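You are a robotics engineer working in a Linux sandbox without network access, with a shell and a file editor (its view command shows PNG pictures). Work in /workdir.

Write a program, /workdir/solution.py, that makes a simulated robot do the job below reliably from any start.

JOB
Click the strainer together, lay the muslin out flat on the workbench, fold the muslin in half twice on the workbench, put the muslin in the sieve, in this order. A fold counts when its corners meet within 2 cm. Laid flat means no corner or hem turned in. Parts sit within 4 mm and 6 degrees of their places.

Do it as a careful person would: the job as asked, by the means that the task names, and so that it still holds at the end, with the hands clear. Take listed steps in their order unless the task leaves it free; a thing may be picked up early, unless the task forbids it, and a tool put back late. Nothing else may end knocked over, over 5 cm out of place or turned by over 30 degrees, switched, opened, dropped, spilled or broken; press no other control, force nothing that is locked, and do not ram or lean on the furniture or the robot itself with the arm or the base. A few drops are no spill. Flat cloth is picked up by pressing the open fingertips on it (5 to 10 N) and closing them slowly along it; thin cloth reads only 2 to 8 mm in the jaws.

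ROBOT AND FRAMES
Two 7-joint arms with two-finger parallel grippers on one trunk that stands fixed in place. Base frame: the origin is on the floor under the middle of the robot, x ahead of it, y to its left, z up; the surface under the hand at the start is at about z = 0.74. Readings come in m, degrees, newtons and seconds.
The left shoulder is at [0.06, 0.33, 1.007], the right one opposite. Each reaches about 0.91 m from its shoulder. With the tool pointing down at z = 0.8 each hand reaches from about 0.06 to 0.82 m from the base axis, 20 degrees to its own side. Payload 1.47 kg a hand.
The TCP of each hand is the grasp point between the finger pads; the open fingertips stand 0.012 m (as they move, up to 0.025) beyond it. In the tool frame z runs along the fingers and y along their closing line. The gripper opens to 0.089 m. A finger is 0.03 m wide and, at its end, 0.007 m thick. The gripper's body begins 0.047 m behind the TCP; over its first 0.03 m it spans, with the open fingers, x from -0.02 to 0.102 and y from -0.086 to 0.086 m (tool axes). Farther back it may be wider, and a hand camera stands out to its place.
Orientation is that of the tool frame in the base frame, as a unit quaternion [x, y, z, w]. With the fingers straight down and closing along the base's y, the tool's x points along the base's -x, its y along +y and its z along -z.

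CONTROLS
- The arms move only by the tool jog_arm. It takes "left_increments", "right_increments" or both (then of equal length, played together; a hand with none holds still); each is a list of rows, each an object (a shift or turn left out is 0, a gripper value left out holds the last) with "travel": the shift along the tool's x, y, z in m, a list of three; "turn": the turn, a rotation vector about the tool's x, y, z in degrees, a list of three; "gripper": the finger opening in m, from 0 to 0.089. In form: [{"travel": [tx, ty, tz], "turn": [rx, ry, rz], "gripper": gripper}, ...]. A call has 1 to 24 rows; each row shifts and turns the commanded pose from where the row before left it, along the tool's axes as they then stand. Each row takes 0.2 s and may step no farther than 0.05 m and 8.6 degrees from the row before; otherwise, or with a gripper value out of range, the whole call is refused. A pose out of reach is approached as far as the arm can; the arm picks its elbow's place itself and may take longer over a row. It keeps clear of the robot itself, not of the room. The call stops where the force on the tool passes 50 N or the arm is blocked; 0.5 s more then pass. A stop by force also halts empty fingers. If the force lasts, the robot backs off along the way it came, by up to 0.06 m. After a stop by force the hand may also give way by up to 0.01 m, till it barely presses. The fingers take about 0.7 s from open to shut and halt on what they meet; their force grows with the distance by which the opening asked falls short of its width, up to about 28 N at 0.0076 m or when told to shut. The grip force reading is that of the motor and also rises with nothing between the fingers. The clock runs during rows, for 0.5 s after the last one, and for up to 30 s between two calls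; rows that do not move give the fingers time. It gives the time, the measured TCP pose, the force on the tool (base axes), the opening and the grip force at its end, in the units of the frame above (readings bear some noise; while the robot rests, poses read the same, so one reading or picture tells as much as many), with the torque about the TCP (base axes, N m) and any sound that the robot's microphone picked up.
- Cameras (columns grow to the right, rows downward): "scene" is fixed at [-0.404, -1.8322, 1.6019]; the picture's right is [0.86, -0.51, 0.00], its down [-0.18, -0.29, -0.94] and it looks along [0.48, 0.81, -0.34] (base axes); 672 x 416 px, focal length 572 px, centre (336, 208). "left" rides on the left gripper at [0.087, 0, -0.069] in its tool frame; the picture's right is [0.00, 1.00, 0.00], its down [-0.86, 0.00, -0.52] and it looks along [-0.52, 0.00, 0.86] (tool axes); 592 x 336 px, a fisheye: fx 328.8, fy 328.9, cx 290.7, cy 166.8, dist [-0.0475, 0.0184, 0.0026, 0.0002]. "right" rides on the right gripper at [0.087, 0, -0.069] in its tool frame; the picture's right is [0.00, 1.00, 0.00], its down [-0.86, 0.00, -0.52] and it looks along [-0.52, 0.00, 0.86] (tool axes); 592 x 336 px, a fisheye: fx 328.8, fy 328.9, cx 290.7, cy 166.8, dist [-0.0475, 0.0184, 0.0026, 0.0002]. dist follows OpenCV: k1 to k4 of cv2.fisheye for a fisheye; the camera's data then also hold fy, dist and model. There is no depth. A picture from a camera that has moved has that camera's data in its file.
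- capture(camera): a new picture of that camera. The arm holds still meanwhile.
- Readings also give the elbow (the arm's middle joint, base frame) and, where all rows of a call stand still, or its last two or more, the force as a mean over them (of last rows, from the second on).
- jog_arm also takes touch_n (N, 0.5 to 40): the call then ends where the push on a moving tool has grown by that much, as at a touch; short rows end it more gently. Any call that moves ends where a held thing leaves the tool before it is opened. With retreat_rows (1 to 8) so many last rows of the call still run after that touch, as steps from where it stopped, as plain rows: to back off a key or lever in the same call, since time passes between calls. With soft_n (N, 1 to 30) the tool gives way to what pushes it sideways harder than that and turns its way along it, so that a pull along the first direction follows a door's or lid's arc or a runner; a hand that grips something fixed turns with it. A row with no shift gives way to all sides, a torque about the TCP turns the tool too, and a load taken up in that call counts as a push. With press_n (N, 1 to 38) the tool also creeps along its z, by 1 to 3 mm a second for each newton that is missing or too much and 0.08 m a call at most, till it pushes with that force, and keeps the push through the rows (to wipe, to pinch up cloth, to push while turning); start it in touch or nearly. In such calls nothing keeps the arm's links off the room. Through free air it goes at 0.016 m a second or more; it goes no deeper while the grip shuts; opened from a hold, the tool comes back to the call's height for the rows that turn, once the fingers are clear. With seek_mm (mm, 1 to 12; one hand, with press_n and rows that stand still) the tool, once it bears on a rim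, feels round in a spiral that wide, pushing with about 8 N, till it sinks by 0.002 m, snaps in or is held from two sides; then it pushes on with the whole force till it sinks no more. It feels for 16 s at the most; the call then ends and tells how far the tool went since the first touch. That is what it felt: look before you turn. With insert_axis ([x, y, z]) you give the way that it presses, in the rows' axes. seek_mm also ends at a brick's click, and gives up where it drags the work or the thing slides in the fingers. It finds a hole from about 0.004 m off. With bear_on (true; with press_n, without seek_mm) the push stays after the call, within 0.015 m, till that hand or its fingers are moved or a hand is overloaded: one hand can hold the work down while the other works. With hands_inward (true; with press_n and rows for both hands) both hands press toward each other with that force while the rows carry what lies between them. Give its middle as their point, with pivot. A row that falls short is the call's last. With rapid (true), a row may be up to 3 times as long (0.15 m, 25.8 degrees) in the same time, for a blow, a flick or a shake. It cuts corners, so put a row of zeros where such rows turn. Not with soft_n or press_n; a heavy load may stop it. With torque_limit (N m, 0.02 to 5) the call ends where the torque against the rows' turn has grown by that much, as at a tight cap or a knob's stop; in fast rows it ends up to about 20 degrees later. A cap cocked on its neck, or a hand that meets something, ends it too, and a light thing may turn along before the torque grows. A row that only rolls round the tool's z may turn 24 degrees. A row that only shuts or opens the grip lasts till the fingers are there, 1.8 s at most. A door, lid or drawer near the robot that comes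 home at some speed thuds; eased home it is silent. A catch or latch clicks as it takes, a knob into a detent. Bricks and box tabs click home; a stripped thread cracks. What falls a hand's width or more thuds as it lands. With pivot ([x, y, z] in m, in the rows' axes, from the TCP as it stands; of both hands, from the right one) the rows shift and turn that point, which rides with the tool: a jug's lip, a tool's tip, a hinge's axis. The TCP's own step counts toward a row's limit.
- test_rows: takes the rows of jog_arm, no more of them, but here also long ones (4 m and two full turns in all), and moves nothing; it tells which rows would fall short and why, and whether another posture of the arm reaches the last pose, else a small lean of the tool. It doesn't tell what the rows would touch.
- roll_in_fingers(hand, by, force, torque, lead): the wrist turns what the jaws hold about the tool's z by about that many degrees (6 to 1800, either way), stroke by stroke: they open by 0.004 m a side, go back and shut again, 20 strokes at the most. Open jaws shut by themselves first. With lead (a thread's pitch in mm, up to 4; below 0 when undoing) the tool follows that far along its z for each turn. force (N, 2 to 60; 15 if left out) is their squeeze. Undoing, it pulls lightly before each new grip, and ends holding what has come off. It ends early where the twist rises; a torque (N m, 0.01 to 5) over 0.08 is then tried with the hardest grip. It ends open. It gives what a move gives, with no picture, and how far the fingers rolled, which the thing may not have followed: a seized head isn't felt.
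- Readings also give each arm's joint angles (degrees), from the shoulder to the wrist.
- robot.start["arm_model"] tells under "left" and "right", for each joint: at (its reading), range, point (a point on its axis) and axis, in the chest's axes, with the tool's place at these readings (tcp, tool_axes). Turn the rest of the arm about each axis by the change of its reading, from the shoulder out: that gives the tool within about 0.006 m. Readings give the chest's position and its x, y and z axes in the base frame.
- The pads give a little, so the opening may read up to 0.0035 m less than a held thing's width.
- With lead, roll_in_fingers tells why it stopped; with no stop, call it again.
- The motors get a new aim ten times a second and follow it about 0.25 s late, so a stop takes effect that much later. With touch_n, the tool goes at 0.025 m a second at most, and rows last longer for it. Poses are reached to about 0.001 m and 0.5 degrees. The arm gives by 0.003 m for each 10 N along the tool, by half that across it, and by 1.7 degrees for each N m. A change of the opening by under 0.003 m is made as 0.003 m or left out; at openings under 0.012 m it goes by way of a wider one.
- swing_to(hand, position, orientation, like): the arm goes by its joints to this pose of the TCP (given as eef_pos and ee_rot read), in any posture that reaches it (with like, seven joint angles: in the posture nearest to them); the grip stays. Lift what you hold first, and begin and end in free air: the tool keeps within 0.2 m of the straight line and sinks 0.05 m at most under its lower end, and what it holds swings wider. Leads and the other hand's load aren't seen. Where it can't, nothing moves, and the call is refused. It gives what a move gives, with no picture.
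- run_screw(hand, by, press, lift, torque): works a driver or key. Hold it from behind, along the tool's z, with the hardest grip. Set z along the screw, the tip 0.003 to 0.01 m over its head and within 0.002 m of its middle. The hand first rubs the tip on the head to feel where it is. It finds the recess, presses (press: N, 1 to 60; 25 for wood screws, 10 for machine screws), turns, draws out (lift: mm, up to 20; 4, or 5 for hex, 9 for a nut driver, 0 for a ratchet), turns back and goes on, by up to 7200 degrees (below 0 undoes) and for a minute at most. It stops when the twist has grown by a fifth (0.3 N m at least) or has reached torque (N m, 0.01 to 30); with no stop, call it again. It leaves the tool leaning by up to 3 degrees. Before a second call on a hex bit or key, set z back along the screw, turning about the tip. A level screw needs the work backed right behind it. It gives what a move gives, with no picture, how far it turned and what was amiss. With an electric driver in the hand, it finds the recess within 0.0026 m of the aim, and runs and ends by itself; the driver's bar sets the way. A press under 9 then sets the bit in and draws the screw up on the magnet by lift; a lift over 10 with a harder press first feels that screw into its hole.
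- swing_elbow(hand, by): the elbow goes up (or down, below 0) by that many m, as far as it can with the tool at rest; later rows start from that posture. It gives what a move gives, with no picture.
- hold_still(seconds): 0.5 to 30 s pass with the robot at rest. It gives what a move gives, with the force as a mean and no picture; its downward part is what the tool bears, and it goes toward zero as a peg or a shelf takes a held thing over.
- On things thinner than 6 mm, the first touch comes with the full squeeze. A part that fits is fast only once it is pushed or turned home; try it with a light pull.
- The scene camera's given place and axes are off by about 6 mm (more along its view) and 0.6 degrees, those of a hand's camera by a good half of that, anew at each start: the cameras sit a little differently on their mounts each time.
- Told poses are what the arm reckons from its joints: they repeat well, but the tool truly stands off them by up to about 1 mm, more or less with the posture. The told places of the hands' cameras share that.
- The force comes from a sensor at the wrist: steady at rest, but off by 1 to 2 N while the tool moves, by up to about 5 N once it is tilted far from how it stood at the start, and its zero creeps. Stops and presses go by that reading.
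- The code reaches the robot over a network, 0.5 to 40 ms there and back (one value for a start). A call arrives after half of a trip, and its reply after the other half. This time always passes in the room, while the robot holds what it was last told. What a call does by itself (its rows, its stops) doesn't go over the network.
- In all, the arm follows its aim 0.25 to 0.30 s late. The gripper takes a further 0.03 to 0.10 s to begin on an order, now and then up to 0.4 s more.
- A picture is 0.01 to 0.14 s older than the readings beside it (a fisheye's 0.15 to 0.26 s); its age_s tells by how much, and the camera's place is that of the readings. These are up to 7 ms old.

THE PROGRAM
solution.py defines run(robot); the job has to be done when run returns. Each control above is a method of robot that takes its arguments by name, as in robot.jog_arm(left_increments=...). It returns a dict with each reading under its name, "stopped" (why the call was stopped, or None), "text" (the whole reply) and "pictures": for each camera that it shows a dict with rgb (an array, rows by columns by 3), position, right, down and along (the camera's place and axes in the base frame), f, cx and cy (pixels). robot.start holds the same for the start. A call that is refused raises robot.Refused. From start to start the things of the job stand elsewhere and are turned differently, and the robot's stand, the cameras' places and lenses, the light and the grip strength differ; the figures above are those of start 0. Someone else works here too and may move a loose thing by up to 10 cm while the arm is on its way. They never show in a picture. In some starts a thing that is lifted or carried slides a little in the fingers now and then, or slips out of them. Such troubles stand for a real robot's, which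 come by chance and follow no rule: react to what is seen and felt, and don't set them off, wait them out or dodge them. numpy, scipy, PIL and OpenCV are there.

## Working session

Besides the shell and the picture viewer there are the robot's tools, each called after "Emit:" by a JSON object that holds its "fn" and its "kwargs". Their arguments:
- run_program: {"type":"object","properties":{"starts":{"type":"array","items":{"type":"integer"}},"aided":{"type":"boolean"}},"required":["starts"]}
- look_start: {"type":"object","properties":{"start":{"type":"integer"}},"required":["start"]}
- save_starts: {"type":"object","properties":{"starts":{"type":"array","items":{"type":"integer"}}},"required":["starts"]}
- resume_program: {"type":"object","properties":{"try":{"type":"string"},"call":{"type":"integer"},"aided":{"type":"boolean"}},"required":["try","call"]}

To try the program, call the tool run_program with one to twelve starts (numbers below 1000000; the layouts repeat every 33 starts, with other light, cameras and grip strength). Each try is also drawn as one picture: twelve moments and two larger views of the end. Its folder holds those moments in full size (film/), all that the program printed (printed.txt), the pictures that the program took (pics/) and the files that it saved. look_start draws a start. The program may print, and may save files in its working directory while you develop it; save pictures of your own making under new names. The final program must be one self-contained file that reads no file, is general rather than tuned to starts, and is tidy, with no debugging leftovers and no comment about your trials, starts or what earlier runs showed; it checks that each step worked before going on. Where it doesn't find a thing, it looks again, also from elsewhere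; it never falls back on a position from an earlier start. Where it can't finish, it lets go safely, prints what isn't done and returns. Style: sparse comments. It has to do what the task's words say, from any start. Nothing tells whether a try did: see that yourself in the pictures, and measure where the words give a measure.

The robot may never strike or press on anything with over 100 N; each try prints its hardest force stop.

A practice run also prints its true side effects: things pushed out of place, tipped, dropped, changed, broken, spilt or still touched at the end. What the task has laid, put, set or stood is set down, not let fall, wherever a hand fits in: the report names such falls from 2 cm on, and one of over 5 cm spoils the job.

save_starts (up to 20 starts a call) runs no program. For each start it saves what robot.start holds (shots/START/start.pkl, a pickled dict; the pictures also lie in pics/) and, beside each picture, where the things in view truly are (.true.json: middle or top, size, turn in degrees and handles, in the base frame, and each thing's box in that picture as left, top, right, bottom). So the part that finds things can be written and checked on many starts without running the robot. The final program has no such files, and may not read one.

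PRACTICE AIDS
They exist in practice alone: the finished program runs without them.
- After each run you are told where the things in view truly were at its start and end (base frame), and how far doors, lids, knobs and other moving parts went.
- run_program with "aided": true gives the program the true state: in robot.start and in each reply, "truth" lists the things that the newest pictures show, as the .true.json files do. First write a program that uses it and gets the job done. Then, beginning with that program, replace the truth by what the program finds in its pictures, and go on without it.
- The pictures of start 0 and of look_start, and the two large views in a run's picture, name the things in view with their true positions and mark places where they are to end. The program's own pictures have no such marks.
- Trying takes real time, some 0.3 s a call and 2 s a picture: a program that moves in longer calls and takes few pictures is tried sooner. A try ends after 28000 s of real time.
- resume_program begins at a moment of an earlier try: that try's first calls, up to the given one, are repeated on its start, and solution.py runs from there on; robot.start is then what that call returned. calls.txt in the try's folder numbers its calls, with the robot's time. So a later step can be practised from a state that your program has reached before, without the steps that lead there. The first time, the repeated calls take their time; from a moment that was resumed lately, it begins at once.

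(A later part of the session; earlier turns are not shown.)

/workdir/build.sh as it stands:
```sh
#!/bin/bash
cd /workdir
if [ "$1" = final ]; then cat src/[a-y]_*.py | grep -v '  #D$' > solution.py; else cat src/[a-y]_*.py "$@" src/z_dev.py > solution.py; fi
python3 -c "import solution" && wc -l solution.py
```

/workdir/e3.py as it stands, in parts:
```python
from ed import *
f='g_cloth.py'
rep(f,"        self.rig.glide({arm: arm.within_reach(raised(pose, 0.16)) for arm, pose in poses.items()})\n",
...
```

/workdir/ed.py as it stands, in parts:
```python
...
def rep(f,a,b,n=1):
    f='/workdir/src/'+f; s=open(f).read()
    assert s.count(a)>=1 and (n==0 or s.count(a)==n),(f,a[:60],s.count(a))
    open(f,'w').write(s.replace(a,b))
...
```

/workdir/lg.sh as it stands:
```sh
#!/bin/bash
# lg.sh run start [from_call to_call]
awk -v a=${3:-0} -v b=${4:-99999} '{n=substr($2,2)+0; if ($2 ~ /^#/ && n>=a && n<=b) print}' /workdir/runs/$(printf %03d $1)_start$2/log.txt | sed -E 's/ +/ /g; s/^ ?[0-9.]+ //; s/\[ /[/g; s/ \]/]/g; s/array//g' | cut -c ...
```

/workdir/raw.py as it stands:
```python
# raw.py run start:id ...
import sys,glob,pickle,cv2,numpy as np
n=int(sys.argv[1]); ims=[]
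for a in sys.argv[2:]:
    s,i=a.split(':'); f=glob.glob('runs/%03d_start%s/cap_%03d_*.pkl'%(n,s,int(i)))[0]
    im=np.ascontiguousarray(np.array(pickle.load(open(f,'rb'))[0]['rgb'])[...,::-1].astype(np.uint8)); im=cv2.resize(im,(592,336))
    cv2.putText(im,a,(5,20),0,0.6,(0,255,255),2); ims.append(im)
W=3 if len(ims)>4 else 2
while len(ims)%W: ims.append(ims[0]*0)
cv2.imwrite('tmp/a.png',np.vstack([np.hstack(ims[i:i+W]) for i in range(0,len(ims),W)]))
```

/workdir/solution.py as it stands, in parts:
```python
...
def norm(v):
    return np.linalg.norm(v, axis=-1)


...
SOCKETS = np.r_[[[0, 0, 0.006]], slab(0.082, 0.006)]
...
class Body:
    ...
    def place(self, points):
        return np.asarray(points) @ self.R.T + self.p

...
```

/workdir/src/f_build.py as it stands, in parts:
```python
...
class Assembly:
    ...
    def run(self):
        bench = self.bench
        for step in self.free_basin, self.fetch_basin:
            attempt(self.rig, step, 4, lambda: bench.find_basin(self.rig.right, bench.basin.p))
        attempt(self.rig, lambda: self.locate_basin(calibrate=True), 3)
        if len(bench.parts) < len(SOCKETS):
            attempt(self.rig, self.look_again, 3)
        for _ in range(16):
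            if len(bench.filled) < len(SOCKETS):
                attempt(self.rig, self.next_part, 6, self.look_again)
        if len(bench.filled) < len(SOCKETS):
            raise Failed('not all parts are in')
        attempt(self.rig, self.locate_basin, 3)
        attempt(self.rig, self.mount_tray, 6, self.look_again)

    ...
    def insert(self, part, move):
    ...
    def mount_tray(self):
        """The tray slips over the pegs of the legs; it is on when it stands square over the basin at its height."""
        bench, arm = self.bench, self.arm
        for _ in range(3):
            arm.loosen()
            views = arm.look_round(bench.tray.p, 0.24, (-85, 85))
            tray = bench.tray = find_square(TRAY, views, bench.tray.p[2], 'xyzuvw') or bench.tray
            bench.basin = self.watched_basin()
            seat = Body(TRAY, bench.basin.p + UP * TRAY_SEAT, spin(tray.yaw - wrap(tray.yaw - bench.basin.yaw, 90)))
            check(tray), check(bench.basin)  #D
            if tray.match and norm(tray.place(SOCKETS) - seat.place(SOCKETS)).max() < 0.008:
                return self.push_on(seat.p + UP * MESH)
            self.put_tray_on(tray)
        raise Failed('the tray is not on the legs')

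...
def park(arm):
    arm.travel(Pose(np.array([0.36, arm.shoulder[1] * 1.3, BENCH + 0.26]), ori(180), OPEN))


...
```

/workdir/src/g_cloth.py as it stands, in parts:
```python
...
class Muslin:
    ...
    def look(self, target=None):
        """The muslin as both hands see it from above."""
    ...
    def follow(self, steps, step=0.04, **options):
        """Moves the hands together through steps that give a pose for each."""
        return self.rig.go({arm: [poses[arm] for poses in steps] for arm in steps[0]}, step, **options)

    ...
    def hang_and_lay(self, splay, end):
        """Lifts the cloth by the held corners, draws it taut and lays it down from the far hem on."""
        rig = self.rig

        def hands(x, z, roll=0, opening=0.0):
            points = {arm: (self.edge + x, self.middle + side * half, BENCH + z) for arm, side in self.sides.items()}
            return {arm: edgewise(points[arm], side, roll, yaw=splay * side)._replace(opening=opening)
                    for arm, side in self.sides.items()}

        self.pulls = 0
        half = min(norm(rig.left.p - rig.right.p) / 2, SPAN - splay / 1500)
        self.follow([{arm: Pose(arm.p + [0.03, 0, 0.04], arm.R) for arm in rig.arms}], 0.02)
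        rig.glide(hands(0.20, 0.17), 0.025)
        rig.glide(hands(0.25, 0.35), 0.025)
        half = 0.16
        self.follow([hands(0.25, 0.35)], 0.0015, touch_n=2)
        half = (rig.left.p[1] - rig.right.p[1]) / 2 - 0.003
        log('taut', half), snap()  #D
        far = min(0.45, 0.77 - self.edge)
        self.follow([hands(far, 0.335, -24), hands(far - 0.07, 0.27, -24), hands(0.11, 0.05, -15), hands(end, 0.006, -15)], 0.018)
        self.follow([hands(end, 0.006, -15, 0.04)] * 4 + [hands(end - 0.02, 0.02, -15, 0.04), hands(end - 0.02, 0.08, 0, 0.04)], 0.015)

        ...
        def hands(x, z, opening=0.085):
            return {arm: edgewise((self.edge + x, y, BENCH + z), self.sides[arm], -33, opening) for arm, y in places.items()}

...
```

View /workdir/tmp/a.png

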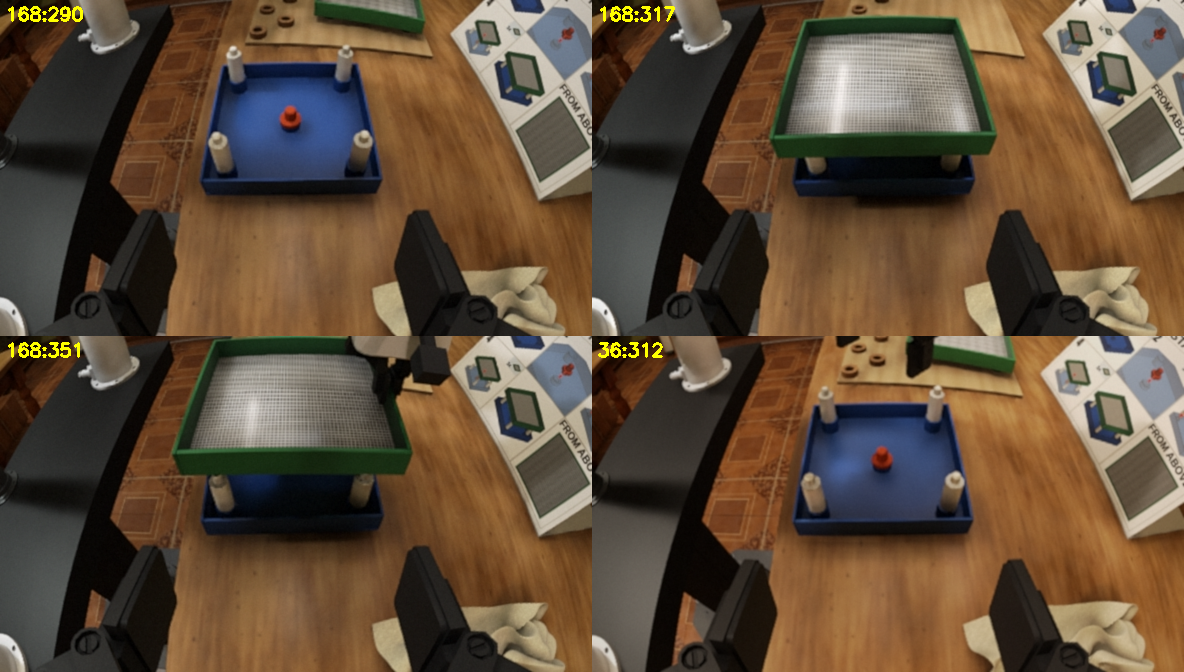

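```bash
cd /workdir; W=150 ./lg.sh 84 168 100 560 | grep -E 'CHECK basin|PRINT|\. r ' | head -70; ls runs/084_start168 | grep -E 'cap_2(6|7)' ; grep -h 'CHECK basin' runs/07[0-4]_*/log.txt runs/08[34]_*/log.txt | grep -oE ' m [0-9.]+' | sort | uniq -c | head -40
```

```text
#100 CHECK basin [0.468 0.033 0.758] err [0.4 -0.3 0.] tilt 0/0 yaw 0.1 m 0.92 [0.7931 -0.4796 0.1223 0.2983 0.4654 -0.0648]
#100 CHECK basin [0.468 0.033 0.758] err [0.4 -0.3 0.] tilt 0/0 yaw 0.1 m 0.92
#114 PRINT trying again: the fingers met something over the plug
#146 . r [0.4681 -0.2442 0.9924] [-36 1 18 129 59 87 -132] F [-0.2, 0.4, 0.8] g 0.0888 0.1 
#154 CHECK basin [0.468 0.033 0.758] err [0.4 -0.3 0.] tilt 0/0 yaw 0.2 m 0.93
#174 CHECK basin [0.468 0.033 0.758] err [0.1 -0.3 0.] tilt 0/0 yaw 0.2 m 0.71 watched at hover
#196 CHECK basin [0.468 0.033 0.758] err [-0.8 -0. 0.] tilt 0/0 yaw 0.2 m 0.78 watched at hover
#218 CHECK basin [0.469 0.031 0.758] err [-0.6 -0.6 0.] tilt 0/0 yaw 0.3 m 0.75 watched at hover
#240 CHECK basin [0.471 0.031 0.758] err [-0.2 -0.3 0.] tilt 0/0 yaw 0.4 m 0.92 watched at hover
#262 CHECK basin [0.471 0.031 0.758] err [0.4 0.7 0.] tilt 0/0 yaw 0.4 m 0.49 watched at hover
#269 . r [0.4707 -0.2458 0.9925] [-36 1 18 128 59 87 -132] F [-0.2, 0.4, 0.5] g 0.0888 0.1 
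#280 CHECK basin [0.471 0.031 0.758] err [0.4 0.5 0.] tilt 0/0 yaw 0.5 m 0.89
#290 CHECK basin [0.471 0.031 0.758] err [-0.1 0.7 0.] tilt 0/0 yaw 0.6 m 0.49
#301 CHECK basin [0.47 0.028 0.758] err [-1.1 -2.5 0.] tilt 0/0 yaw 1.2 m 0.46 watched at hover
#317 CHECK basin [0.476 0.032 0.758] err [3.9 3.2 0.] tilt 0/0 yaw -2.8 m 0.53
#326 CHECK basin [0.47 0.026 0.758] err [-1.6 -2.7 0.] tilt 0/0 yaw 1.0 m 0.47 watched at hover
#342 CHECK basin [0.474 0.031 0.758] err [4.2 3.8 0.] tilt 0/0 yaw -2.7 m 0.55
#351 CHECK basin [0.475 0.031 0.758] err [4.4 4.3 0.] tilt 0/0 yaw -3.3 m 0.56 watched at hover
#359 PRINT trying again: the tray is not on the legs
#397 CHECK basin [0.475 0.031 0.758] err [3.6 4. 0.] tilt 0/0 yaw -2.6 m 0.57
#406 CHECK basin [0.475 0.031 0.758] err [3.9 3.5 0.] tilt 0/0 yaw -2.8 m 0.55 watched at hover
#422 CHECK basin [0.474 0.031 0.758] err [3.4 3.8 0.] tilt 0/0 yaw -2.5 m 0.54
#431 CHECK basin [0.476 0.031 0.758] err [4.6 4. 0.] tilt 0/0 yaw -3.3 m 0.58 watched at hover
#447 CHECK basin [0.475 0.031 0.758] err [3.6 4. 0.] tilt 0/0 yaw -2.6 m 0.58
#456 CHECK basin [0.476 0.031 0.758] err [4.9 4. 0.] tilt 0/0 yaw -3.3 m 0.57 watched at hover
#464 PRINT trying again: the tray is not on the legs
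#502 CHECK basin [0.475 0.031 0.758] err [3.9 3.7 0.] tilt 0/0 yaw -2.8 m 0.59
#511 CHECK basin [0.475 0.031 0.758] err [3.9 3.5 0.] tilt 0/0 yaw -2.8 m 0.56 watched at hover
#527 CHECK basin [0.468 0.024 0.758] err [-3.1 -2.8 0.] tilt 0/0 yaw 1.9 m 0.56
#533 . r [0.4704 0.028 1.0567] [-1 19 52 86 -15 82 -75] F [-0.7, -0.3, 0.9] g 0.0888 0.1 
#536 . r [0.4697 0.0272 1.0562] [15 15 31 86 -8 81 90] F [-0.4, 0.2, 0.7] g 0.0888 0.0 
#539 . r [0.4751 -0.0844 0.9618] [2 3 29 115 -2 63 30] F [-1.2, -0.4, 0.9] g 0.0888 0.1 
#542 . r [0.4748 -0.0849 0.8978] [3 8 28 120 -4 53 32] F [-0.6, -0.3, 0.8] g 0.0356 0.0 
#543 . r [0.4757 -0.0845 0.8724] [4 10 28 122 -7 49 34] F [-0.8, -0.3, 0.8] g 0.0356 0.0 {'touch_n': 6}
#544 . r [0.4756 -0.0845 0.8723] [4 10 28 122 -7 49 34] F [-1.2, -0.2, 0.9] g 0.0048 27.5 
#545 . r [0.4335 -0.3956 0.8722] [-14 -9 4 144 1 45 -11] F [-0.2, 2.8, 4.2] g 0.0048 27.5 
#546 . r [0.4336 -0.4692 0.8722] [-18 -6 -2 140 0 45 -21] F [-0.7, 2.7, 3.8] g 0.0048 27.2 
#547 . r [0.4332 -0.4692 0.8722] [-18 -6 -2 140 0 45 -20] F [-0.4, 0.3, 0.5] g 0.036 0.1 
#548 . r [0.4343 -0.4699 0.9502] [-18 -12 -3 133 -1 59 -20] F [-0.6, 0.2, 0.5] g 0.036 0.1 
#549 . r [0.4329 -0.3602 1.057] [-1 -20 -3 123 -1 78 -84] F [-0.6, -0.4, 1.0] g 0.0884 0.0 
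#552 . r [0.4334 -0.36 1.0573] [-28 -21 20 122 7 79 78] F [-0.4, -0.2, 0.8] g 0.0888 0.0 
#555 . r [0.4334 -0.36 1.0573] [-28 -21 19 122 7 79 78] F [-0.6, -0.2, 0.9] g 0.0884 0.0 
#556 . r [0.6172 -0.4316 1.1127] [-33 33 13 56 30 106 -100] F [-0.8, -0.3, 0.9] g 0.0884 0.0 
#557 . r [0.6241 -0.4339 1.1152] [-34 36 14 50 31 108 -105] F [-0.5, 0.0, 1.2] g 0.0884 0.0 
cap_262_right.pkl
cap_271_right.pkl
cap_277_left.pkl
      2  m 0.46
      3  m 0.47
      1  m 0.48
     10  m 0.49
      1  m 0.50
      1  m 0.52
      1  m 0.53
      3  m 0.54
      2  m 0.55
      4  m 0.56
      3  m 0.57
      3  m 0.58
      1  m 0.59
      2  m 0.60
      1  m 0.62
      2  m 0.63
      3  m 0.65
      1  m 0.66
      3  m 0.67
      1  m 0.68
      2  m 0.69
      2  m 0.70
      7  m 0.71
      7  m 0.72
      5  m 0.73
      6  m 0.74
     12  m 0.75
      2  m 0.76
      2  m 0.77
     12  m 0.78
      5  m 0.79
      8  m 0.80
      7  m 0.81
      6  m 0.82
      2  m 0.83
      6  m 0.84
      8  m 0.85
      8  m 0.86
     11  m 0.87
     12  m 0.88
```

```bash
cd /workdir; python3 raw.py 84 168:271 168:262; cat src/e_bench.py
```

```text
# ---------------------------------------------------------------- the workbench

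MARGINS = (0.0, 0.004, 0.010, 0.020)
HAND_BODY = np.concatenate([lattice(np.linspace(-0.02, 0.102, 9), np.linspace(-0.086, 0.086, 12), [-0.044, -0.08]),
                            lattice([0.115], [-0.03, 0, 0.03], [-0.06, -0.10]),
                            cylinder(0.056, -0.08, -0.10, -0.13, -0.16), cylinder(0.065, -0.19, -0.22, -0.25, -0.29)])


@cache
def hand_points(opening):
    """Points on the hand, in the tool frame, as it closes from this opening on a part."""
    fingers = [lattice([-0.015, 0, 0.015], side * (opening / 2 + np.array([0, thickness])), [z])
               for side in (-1, 1) for z, thickness in ((tip(max(opening - 0.016, 0)), 0.007), (0.0, 0.013), (-0.025, 0.024))]
    return np.concatenate(fingers + [HAND_BODY])


class Bench:
    """What lies where."""

    def __init__(self, rig):
        self.rig = rig
        self.floor = np.full(GRID.shape[:2], BENCH, np.float32)
        self.heap = np.zeros(GRID.shape[:2], bool)
        self.basin = self.tray = self.board = self.front = self.side = None
        self.parts, self.filled, self.maps, self.basin_views, self.searches = [], set(), [], [], 0

    @property
    def seated(self):
        return [Body(LEG if i else PLUG, self.basin.place(SOCKETS[i]), np.eye(3)) for i in self.filled]

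    def find_basin(self, arm, near):
        """Locates the basin from close above, and calibrates the hand's camera on it."""
        for shift in (0, 0.2, -0.15):
            far = arm.look(look_pose(xyz(near[:2] + [0, shift], BENCH), 0.46, 180, -6))
            basin = find_square(BASIN, [far], BENCH, 'xyw')
            if basin:
                views = self.basin_views = arm.look_round(basin.p, 0.22, (-120, 0, 120))
                close = find_square(BASIN, views, BENCH, 'xyw')
                if close and norm(close.p - basin.p) < 0.015:
                    self.basin = fit(close, views + [far], 'xyw', (12, 6, 3, 2), calibrate=True)
                    check(self.basin, arm.camera.offset * [1000, 1000, 1000, 1, 1, 1])  #D
                    return views + [far]
        raise Failed('the basin is not found')

    def draped(self):
        """The point of the basin's rim that the muslin hangs over, or None."""
        spots = lattice(*[np.arange(-0.1055, 0.106, 0.001)] * 2, [BASIN.length])
        spots = self.basin.place(spots[np.abs(spots).max(1) > 0.09])
        spots = spots[sample(depth_in(~self.heap), cell_of(spots)) < 0.06]
        hits = sum(sample((1 - view.blue) * ramp(view.light, 0.1, 0.25) * view.clear, view.project(spots)) > 0.35
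                   for view in self.basin_views)
        log('draped', len(spots), hits.sum())  #D
        return hits @ spots / hits.sum() if hits.sum() > 15 else None

    def survey(self, shift=0.0):
        """Pictures of the left half of the bench."""
        spots = [((0.42, 0.14), 265, 5), ((0.60, 0.26), 265, 0), ((0.42, 0.44), 270, 0), ((0.58, 0.58), 270, -5),
                 ((0.62, 0.38), 180, -22), ((0.38, 0.36), 180, 5), ((0.48, 0.44), 95, 15)]
        return [self.rig.left.look(look_pose((x, y + shift, BENCH), 0.46, yaw, lean)) for (x, y), yaw, lean in spots]

    def explore(self):
        right = self.find_basin(self.rig.right, np.array([0.46, -0.27]))
        right.append(self.rig.right.look(look_pose((0.66, -0.27, BENCH), 0.42, 180, -28)))
        for shift in (0, 0.1, -0.1):
            left = self.survey(shift)
            self.tray = find_square(TRAY, left, BOARD, 'xyzw')
            if self.tray:
                self.tray = fit(self.tray, left, calibrate=True)
                self.board = find_board(left, self.tray, self.basin)
                if self.board:
                    break
        else:
            raise Failed('the tray on its board is not found')
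        self.map_floor(left, right)
        self.take_stock(left, self.basin)

    def map_floor(self, left, right):
        """The heights of all that stays put: bench, board, rings, and whatever else stands about."""
        blockers = [self.basin, self.tray]
        x, y, _ = self.basin.p
        self.front = find_rim(left + right, 0, (0.195, x - 0.06), (y, y + 0.9), blockers + [self.board])
        self.side = find_rim(right, 1, (y - 0.35, y - 0.06), (self.front, self.front + 0.6), blockers)
        check(self.tray), log('front', self.front, 'side', self.side, 'board', self.board.p, self.board.yaw)  #D

        blockers.append(self.board)
        pale = agreed(top_views(left + right, 'cloth', BENCH, blockers, 0.35)) > 0.5
        printed = np.fmax.reduce(top_views(left + right, 'blue', BENCH, blockers, 0.35)) > 0.8
        for patch in patches(pale & (GRID > [self.front + 0.1, self.side - 0.03]).all(-1), 0.03):
            log('patch', GRID[patch].mean(0), patch.sum() * CELL ** 2, printed[patch].mean())  #D
            if printed[patch].mean() > 0.03:
                self.floor += np.minimum(patch * 0.045 + depth_in(patch) * 2.5, 0.28)
            else:
                self.heap |= patch
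        self.floor[(GRID[..., 0] < self.front) | (GRID[..., 1] < self.side)] = BENCH - 0.001
        self.floor[GRID[..., 0] < 0.175] = BENCH + 0.045
        fill_hull(self.floor, cell_of(self.board.place(PLANK.points)), BOARD)
        for ring in self.board.place(RINGS):
            fill_hull(self.floor, cell_of(ring + cylinder(0.017, 0)), BENCH + 0.023)

    def take_stock(self, views, *empty):
        blockers = [self.tray, *self.seated, *empty]
        self.parts = []
        for kind, count in ((PLUG, 1), (LEG, 4)):
            count -= sum(part.kind is kind for part in self.seated)
            self.parts += find_parts(kind, views, blockers, self.floor + self.heap * np.float32(0.06))[:count] if count else []
        [check(part) for part in self.parts]  #D

    def supports(self, part):
        """The heights that the part may be resting on."""
        inside = np.abs((part.centre - self.basin.p) @ self.basin.R)[:2].max() < 0.11
        return (BENCH + 0.005,) if inside else (BENCH, BOARD)

    def map_obstacles(self, but=None):
        heights = self.floor.copy()
        if but is not self.basin:
            heights += self.heap * 0.06
            for piece in [BASIN.points, slab(0.104, 0.004)] + [s + cylinder(0.013, 0.021) for s in SOCKETS[1:]]:
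                fill_hull(heights, cell_of(self.basin.place(piece)), BENCH + piece[:, 2].max())
        for body in [self.tray] + self.parts + (self.seated if but is not self.basin else []):
            for piece in body.kind.pieces if body is not but else ():
                layer = np.zeros_like(heights)
                fill_hull(layer, cell_of(body.place(piece)), body.place(piece)[:, 2].max())
                heights = np.maximum(heights, layer)
        self.maps = np.array([cv2.dilate(heights, disc(margin)) for margin in MARGINS])

    def overlap(self, points):
        """For each margin: how far the points would have to rise to be clear of everything."""
        column, row = np.clip(np.round(cell_of(points)).astype(int), 0, np.array(GRID.shape[1::-1]) - 1).T
        return (self.maps[:, row, column] - points[:, 2]).max(1)

    def free_spots(self, near, half):
        spots = lattice(np.arange(self.front + 0.09, 0.66, 0.035), np.arange(-0.1, 0.75, 0.035), [BENCH + 0.002])
        around = lattice(*[np.linspace(-half, half, 7)] * 2, [0])
        return sorted((p for p in spots if self.overlap(around + p)[-1] < 0), key=lambda p: norm(p - near))

    def tightness(self, pose):
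        """A cost for how near the hand comes to other things; infinite if it meets them."""
        return (0, 8, 30, 150, np.inf)[(self.overlap(hand_points(pose.opening) @ pose.R.T + pose.p) > 0).sum()]
```

View /workdir/tmp/a.png

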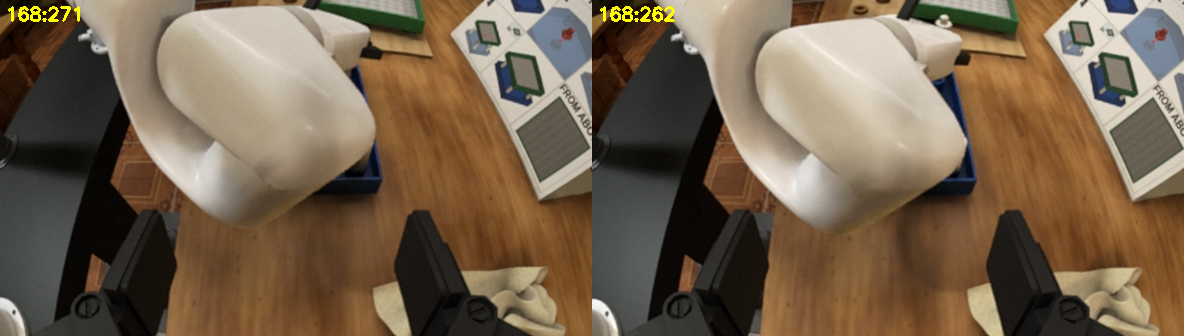

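```bash
cd /workdir; for f in runs/0[5-8]*_start*/log.txt; do if grep -q "'press_n': 7" $f; then echo $f $(grep -A7 "'press_n': 7" $f | grep -oE "\. [lr] |g [0-9.]+ [0-9.]+" | tr '\n' ' ' | cut -c1-170) $(grep -c 'left the tool' $f); fi; done | tail -30; cat ed.py; cat mkstate.py | head -40; cat xb.sh x3.py
```

```text
runs/050_start9/log.txt . l g 0.0016 21.0 . r g 0.0068 15.7 . l g 0.0012 19.6 . r g 0.0036 6.1 . l g 0.0012 20.2 . r g 0.0032 6.3 . l g 0.0012 20.4 . r g 0.0032 6.0 . l g 0.0012 20.0 . 2
runs/052_start15/log.txt . l g 0.0232 22.7 . r g 0.0051 5.0 . l g 0.0232 23.0 . r g 0.0021 24.9 . l g 0.0232 23.0 . r g 0.0021 25.2 . l g 0.0207 25.2 . r g 0.0021 24.9 . l g 0.0207 24.5 0
runs/058_start10/log.txt . l g 0.0019 28.2 . r g 0.0068 5.7 . l g 0.0019 27.8 . r g 0.0028 27.4 . l g 0.0019 28.8 . r g 0.0028 28.0 . l g 0.0019 28.1 . r g 0.0028 28.2 . l g 0.0019 28.1 2
runs/064_start135/log.txt . l g 0.0028 7.5 . r g 0.002 23.2 . l g 0.002 5.9 . r g 0.002 22.8 . l g 0.002 5.4 . r g 0.002 23.2 . l g 0.002 5.9 . r g 0.002 22.6 . l g 0.002 5.8 0
runs/074_start168/log.txt . l g 0.0028 7.4 . r g 0.0124 27.6 . l g 0.0028 7.4 . r g 0.0124 26.8 . l g 0.0028 6.8 . r g 0.0112 24.5 . l g 0.0028 7.2 . r g 0.0112 24.3 . l g 0.0028 6.7 0
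runs/074_start184/log.txt . l g 0.0032 3.8 . r g 0.0008 0.2 . l g 0.0168 0.1 . l g 0.0168 0.0 . r g 0.0144 0.1 . r g 0.0149 0.1 . l g 0.0168 0.0 . l g 0.0888 0.1 0
runs/083_start19/log.txt . l g 0.0032 8.3 . r g 0.0023 9.0 . l g 0.0032 8.3 . r g 0.0023 8.4 . l g 0.0032 8.2 . r g 0.0023 7.8 . l g 0.0032 8.0 . r g 0.0023 8.4 . l g 0.0032 8.4 0
runs/084_start52/log.txt . l g 0.0023 3.8 . r g 0.0013 28.0 . l g 0.0023 3.6 . r g 0.0013 27.6 . l g 0.0023 3.4 . r g 0.0008 28.2 . l g 0.0023 3.0 . r g 0.0008 27.8 . l g 0.0023 3.4 . l 2
import sys
def rep(f,a,b,n=1):
    f='/workdir/src/'+f; s=open(f).read()
    assert s.count(a)>=1 and (n==0 or s.count(a)==n),(f,a[:60],s.count(a))
    open(f,'w').write(s.replace(a,b))
def block(f,a,z,b):
    """replace from the start of a up to the start of z"""
    f='/workdir/src/'+f; s=open(f).read(); assert s.count(a)==1,(a,s.count(a)); i=s.index(a); j=s.index(z,i+1) if z else len(s)
    open(f,'w').write(s[:i]+b+s[j:])
import sys,base64,zlib
from vt import *
out=pickle.load(open('tmp/states.pkl','rb')) if os.path.exists('tmp/states.pkl') else {}
for a in sys.argv[1:]:
    n,s=map(int,a.split('_')); r=Run(n,s); rig,b,L=rebuild(r)
    out[s]=dict(floor=b.floor,front=b.front,side=b.side,board=(b.board.p,b.board.R),home=(b.home.p,b.home.R),cam={h:(r.cam[h].offset,r.cam[h].wood) for h in HANDS})
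    print(a,b.front,b.side)
pickle.dump(out,open('tmp/states.pkl','wb'))
open('state.py','w').write('_STATE = %r\n'%base64.b64encode(zlib.compress(pickle.dumps(out),9))+'''
def restore(robot):
    import base64, zlib
    rig = Rig(robot); b = Bench(rig); robot.capture(camera='scene'); robot.capture(camera='right')
    S = _pk.loads(zlib.decompress(base64.b64decode(_STATE))); s = S[START]
    b.floor, b.front, b.side, b.board, b.home = s['floor'], s['front'], s['side'], Body(PLANK, *s['board']), Body(BASIN, *s['home'])
    for a in rig.arms: a.camera.offset, a.camera.wood = s['cam'][a.name]
    t = _S['all']['mesh tray']; R = spin(wrap(t['yaw'], 90))
    b.tray, b.basin = Body(TRAY, xyz(t['centre'], BENCH + TRAY_SEAT), R), Body(BASIN, xyz(t['centre'], BENCH), R)
    return rig, b, Muslin(rig, b)
''')
#!/bin/bash
# xb.sh start file [python overrides]
cd /workdir; printf 'START = %s\n%s\n' "$1" "$3" > tmp/over.py; ./build.sh state.py $2 tmp/over.py
FOLDED, TURNED = 0, 0
def run(robot):
    rig, b, m = restore(robot)
    m.folds, m.turned = FOLDED, TURNED
    any(attempt(rig, m.advance, 2) for _ in range(8))
```

```bash
cd /workdir; cat > tmp/e1.py <<'EOF'
import sys; sys.path.insert(0,'/workdir')
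from ed import *
rep('f_build.py','''        bench = self.bench
        before = self.rig.right.look(''','''        bench = self.bench
        park(self.arm)
        before = self.rig.right.look(''')
rep('f_build.py','''norm(tray.place(SOCKETS) - seat.place(SOCKETS)).max() < 0.008:''','''norm((tray.place(SOCKETS) - seat.place(SOCKETS)) * [1, 1, 1.5]).max() < 0.011:''')
rep('g_cloth.py','''        far = min(0.45, 0.77 - self.edge)
        self.follow([hands(far, 0.335, -24), hands(far - 0.07, 0.27, -24), hands(0.11, 0.05, -15), hands(end, 0.006, -15)], 0.018)
''','''        far = min(0.45, 0.77 - splay / 1000 - self.edge)
        way = [hands(far, 0.335, -24), hands(far - 0.07, 0.27, -24), hands(0.11, 0.05, -15), hands(end, 0.006, -15)]
        try:
            self.follow(way, 0.018)
        except Failed:
            # Cloth that hangs from one hand is still laid out rather than dropped in a heap.
            self.follow([poses for poses in way[:-1] if poses[rig.left].p[2] < rig.left.p[2] - 0.02] + way[-1:], 0.018)
''')
EOF
python3 tmp/e1.py; sed -i 's/home=(b.home.p,b.home.R),//; s/b.board, b.home = /b.board = /; s/, Body(BASIN, \*s\[.home.\])//' mkstate.py; grep -n home vt.py mkstate.py; ./build.sh final; python3 -m pyflakes solution.py 2>&1 | head; grep -nE '\b(log|check|snap|cloth)\(|_S\[' solution.py; awk 'length>130' solution.py | wc -l; cat src/b_view.py
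```

```text
vt.py:49:    V=L[:7]; b.basin=b.home=find_square(BASIN,R,BENCH,'xyw'); b.tray=find_square(TRAY,V,BOARD,'xyzw'); b.board=find_board(V,b.tray,b.basin); b.map_floor(V,R); b.take_stock(V)
1869 solution.py
python3.13: No module named pyflakes
214:        r, g, b = np.moveaxis(np.log(cv2.GaussianBlur(self.rgb, (0, 0), 0.7) + 6), 2, 0)
259:    def cloth(self):
268:        return np.log(self.rgb[..., 1] + 6)
273:        level = np.log(cv2.GaussianBlur(self.rgb[..., 2], (0, 0), 0.8) + 10) + self.pale / 2
3
# ---------------------------------------------------------------- seeing

def ramp(x, low, high):
    return np.clip((x - low) / (high - low), 0, 1).astype(np.float32)


def sample(image, uv, outside=0.0):
    flat = np.reshape(uv, (-1, 2))
    values = ndimage.map_coordinates(image, [flat[:, 1], flat[:, 0]], order=1, cval=outside)
    return values.reshape(np.shape(uv)[:-1])


def fill_hull(image, points, value):
    hull = cv2.convexHull(np.round(np.clip(points, -4000, 4000) * 16).astype(np.int32))
    cv2.fillConvexPoly(image, hull, value, shift=4)


class Camera:
    """What has been learnt about a hand camera: its offset on the mount and how it renders the wood."""

    def __init__(self):
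        self.offset = np.zeros(6)
        self.wood = None


class View:
    """A fisheye picture with its camera and the hand that took it."""

    def __init__(self, picture, camera, tcp, tool, opening):
        self.rgb = np.asarray(picture['rgb'], np.float32)
        self.camera, self.tcp, self.tool, self.opening = camera, tcp, tool, opening
        self.told = np.array(picture['position'], float), np.array([picture[k] for k in ('right', 'down', 'along')]).T
        self.f = np.array([picture['f'], picture['fy']])
        self.c = np.array([picture['cx'], picture['cy']])
        self.lens = np.r_[np.array(picture['dist'])[::-1], 1]
        if camera.wood is None:
            camera.wood = self.wood_tint()

    def pose(self):
        p, R = self.told
        return p + R @ self.camera.offset[:3], R @ turn(self.camera.offset[3:])

    def project(self, points):
        p, R = self.pose()
        q = (np.asarray(points, float) - p) @ R
        r = np.maximum(norm(q[..., :2]), 1e-9)
        angle = np.minimum(np.arctan2(r, q[..., 2]), 1.6)
        return q[..., :2] * (angle * np.polyval(self.lens, angle ** 2) / r)[..., None] * self.f + self.c

    @cached_property
    def clear(self):
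        """1 where the fingers do not hide the scene."""
        mask = np.zeros(self.rgb.shape[:2], np.float32)
        mask[2:-2, 2:-2] = 1
        inner, end = self.opening / 2 - 0.004, tip(self.opening)
        for side in (-1, 1):
            finger = np.r_[lattice([-0.017, 0.017], [side * inner, side * (inner + 0.015)], [end + 0.004]),
                           lattice([-0.019, 0.019], [side * inner, side * (inner + 0.030)], [end - 0.060])]
            fill_hull(mask, self.project(finger @ self.tool.T + self.tcp), 0)
        return mask

    @cached_property
    def tint(self):
        """Blue against red, and green against both."""
        r, g, b = np.moveaxis(np.log(cv2.GaussianBlur(self.rgb, (0, 0), 0.7) + 6), 2, 0)
        return b - r, g - (r + b) / 2

    def wood_tint(self):
        pale, green = self.tint
        warm = (pale < -0.55) & (green > 0) & (green < 0.2) & (self.rgb[..., 0] > np.median(self.rgb[..., 0]))
        return np.median(pale[warm]), np.median(green[warm])

    @cached_property
    def pale(self):
        return self.tint[0] - self.camera.wood[0]

    @cached_property
    def greenish(self):
        return self.tint[1] - self.camera.wood[1]

    @cached_property
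    def blue(self):
        return ramp(self.pale, 0.5, 1.3) * ramp(self.rgb[..., 2], 4, 14)

    @cached_property
    def green(self):
        return ramp(self.greenish + self.pale / 2, 0.15, 0.65) * ramp(self.greenish, 0.0, 0.12)

    @cached_property
    def red(self):
        return ramp(-self.greenish - self.pale / 2, 0.10, 0.60)

    @cached_property
    def light(self):
        return cv2.GaussianBlur(self.rgb[..., 2], (0, 0), 0.7) / np.float32(np.percentile(self.rgb[..., 0], 75))

    @cached_property
    def white(self):
        return ramp(self.pale, 0, 0.9) * ramp(self.light, 0.1, 0.4) * ramp(-self.pale, -1.6, -1.1)

    @cached_property
    def plastic(self):
        return ramp(self.pale, 0.35, 0.70) * ramp(self.light, 0.3, 0.6) * ramp(-self.pale, -1.45, -1.15)

    @cached_property
    def tan(self):
        return ramp(self.pale, -0.1, 0.5)

    @cached_property
    def cloth(self):
        return ramp(self.pale + 2 * self.greenish, 0.15, 0.50)

    @cached_property
    def yellow(self):
        return self.greenish - self.pale / 2

    @cached_property
    def tone(self):
        return np.log(self.rgb[..., 1] + 6)

    @cached_property
    def detail(self):
        """The blue channel without its soft shadows."""
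        level = np.log(cv2.GaussianBlur(self.rgb[..., 2], (0, 0), 0.8) + 10) + self.pale / 2
        return level - cv2.GaussianBlur(level, (0, 0), 3)

    def visible(self, blockers=()):
        mask = self.clear.copy()
        for body in blockers:
            for piece in body.kind.pieces:
                points = body.place(piece)
                fill_hull(mask, self.project(((points[:, None] + points[::1 + len(points) // 9]) / 2).reshape(-1, 3)), 0)
        return cv2.erode(mask, np.ones((5, 5))) if blockers else mask

    def outline(self, body):
        """Points on the body's silhouette, in its own frame, and their outward normals in the picture."""
        eye, axes = self.pose()
        facing = turn(swing(axes[:, 2], unit(body.centre - eye))) @ axes

        def flat(points):
            q = (body.place(points) - eye) @ facing
            return q[:, :2] / np.maximum(q[:, 2:], 0.01) * self.f[0]

        rings = [p[cv2.convexHull(flat(p).astype(np.float32), returnPoints=False)[:, 0]] for p in body.kind.pieces]
        hulls = [flat(ring) for ring in rings]
        points, tangents = [], []
        for ring, hull in zip(rings, hulls):
            ends = np.cumsum(norm(np.roll(hull, -1, 0) - hull))
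            at = np.interp(np.arange(0.5, ends[-1], max(2.0, ends[-1] / 160)), np.r_[0, ends], np.arange(len(ends) + 1))
            along = (np.roll(ring, -1, 0) - ring)[at.astype(int)]
            on = ring[at.astype(int)] + along * (at % 1)[:, None]
            keep = np.ones(len(on), bool)
            for other in hulls:
                if other is not hull:
                    out = unit(np.roll(other, -1, 0) - other)[:, ::-1] * [1, -1]
                    keep &= ((flat(on)[:, None] - other) * out).sum(2).max(1) > 1.0
            points.append(on[keep])
            tangents.append(unit(along[keep]))
        points, tangents = np.concatenate(points), np.concatenate(tangents)
        along = self.project(body.place(points + tangents * 1e-4)) - self.project(body.place(points))
        return points, unit(along)[:, ::-1] * [1, -1]


def find_edges(view, colour, visible, uv, normals, reach):
    """Along each normal: how far off the colour ends, how clearly, and whether that is in sight."""
    steps = np.arange(-reach - 4, reach + 4.1, 0.5)
    line = uv[:, None] + normals[:, None] * steps[:, None]

    def slope(image, width):
        return ndimage.gaussian_filter1d(sample(image, line), width, axis=1, order=1, mode='nearest')

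    fall = np.maximum(-slope(getattr(view, colour), 3.0) * 9, 0)
    sharp = norm(np.stack([slope(view.rgb[..., k], 1.3) for k in range(3)], -1)) * np.minimum(fall, 0.5)
    best = (sharp * np.exp(-0.5 * (steps / reach) ** 2))[:, 7:-7].argmax(1) + 7
    rows = np.arange(len(uv))
    a, b, c = (sharp[rows, best + k] for k in (-1, 0, 1))
    offset = steps[best] + 0.5 * np.clip((c - a) / np.maximum(4 * b - 2 * a - 2 * c, 1e-6), -1, 1)
    near = np.abs(steps - offset[:, None] / 2) < np.abs(offset[:, None]) / 2 + 3
    return offset, fall[rows, best], (sample(visible, line) > 0.99).all(1, where=near)


def fit(body, views, freedom='xyzuvw', reaches=(10, 5, 2.5, 2), blockers=(), calibrate=False):
    """Moves the body (x, y, z: shifts; u, v, w: turns) till its silhouette lies on the edges in all views."""
    scale = np.array([0.001, 0.001, 0.001, 1, 1, 1])
    free = ['xyzuvw'.index(k) for k in freedom] + list(range(6, 13 if calibrate else 7))
    stiffness = np.array([0.05] * 6 + [4, 0.5, 0.5, 0.5, 5, 5, 5])[free]
    masks = [view.visible(blockers) for view in views]
    camera = views[0].camera
    for reach in reaches:
        pairs, weights, seen = [], [], 0
        for view, mask in zip(views, masks):
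            points, normals = view.outline(body)
            uv = view.project(body.place(points))
            offset, strength, shown = find_edges(view, body.kind.colour, mask, uv, normals, reach)
            good = shown & (strength > 0.08)
            seen += shown.sum()
            pairs.append((view, points[good], normals[good], (uv + normals * offset[:, None])[good]))
            weights.extend(np.minimum(strength[good] / 0.4, 1))
        if len(weights) < 12:
            return Body(body.kind, body.p, body.R)

        def misfit(x):
            camera.offset = x[7:] * scale
            moved = body.moved(x[:3] * 0.001, x[3:6])
            return np.concatenate([((v.project(moved.place(p)) - e) * n).sum(1) for v, p, n, e in pairs]) + x[6]

        x = np.r_[np.zeros(7), camera.offset / scale]
        errors = misfit(x)
        J = np.array([misfit(x + np.eye(13)[k] * 0.01) - errors for k in free]).T / 0.01
        for _ in range(6):
            w = weights / np.hypot(1, errors / (reach / 3))
            x[free] -= np.linalg.lstsq(np.r_[J * w[:, None], np.diag(stiffness)],
                                       np.r_[errors * w, x[free] * stiffness], rcond=None)[0]
            errors = misfit(x)
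        body = body.moved(x[:3] * 0.001, x[3:6])
        body.match = (np.abs(errors) < 1.2).sum() / seen
    return body
```

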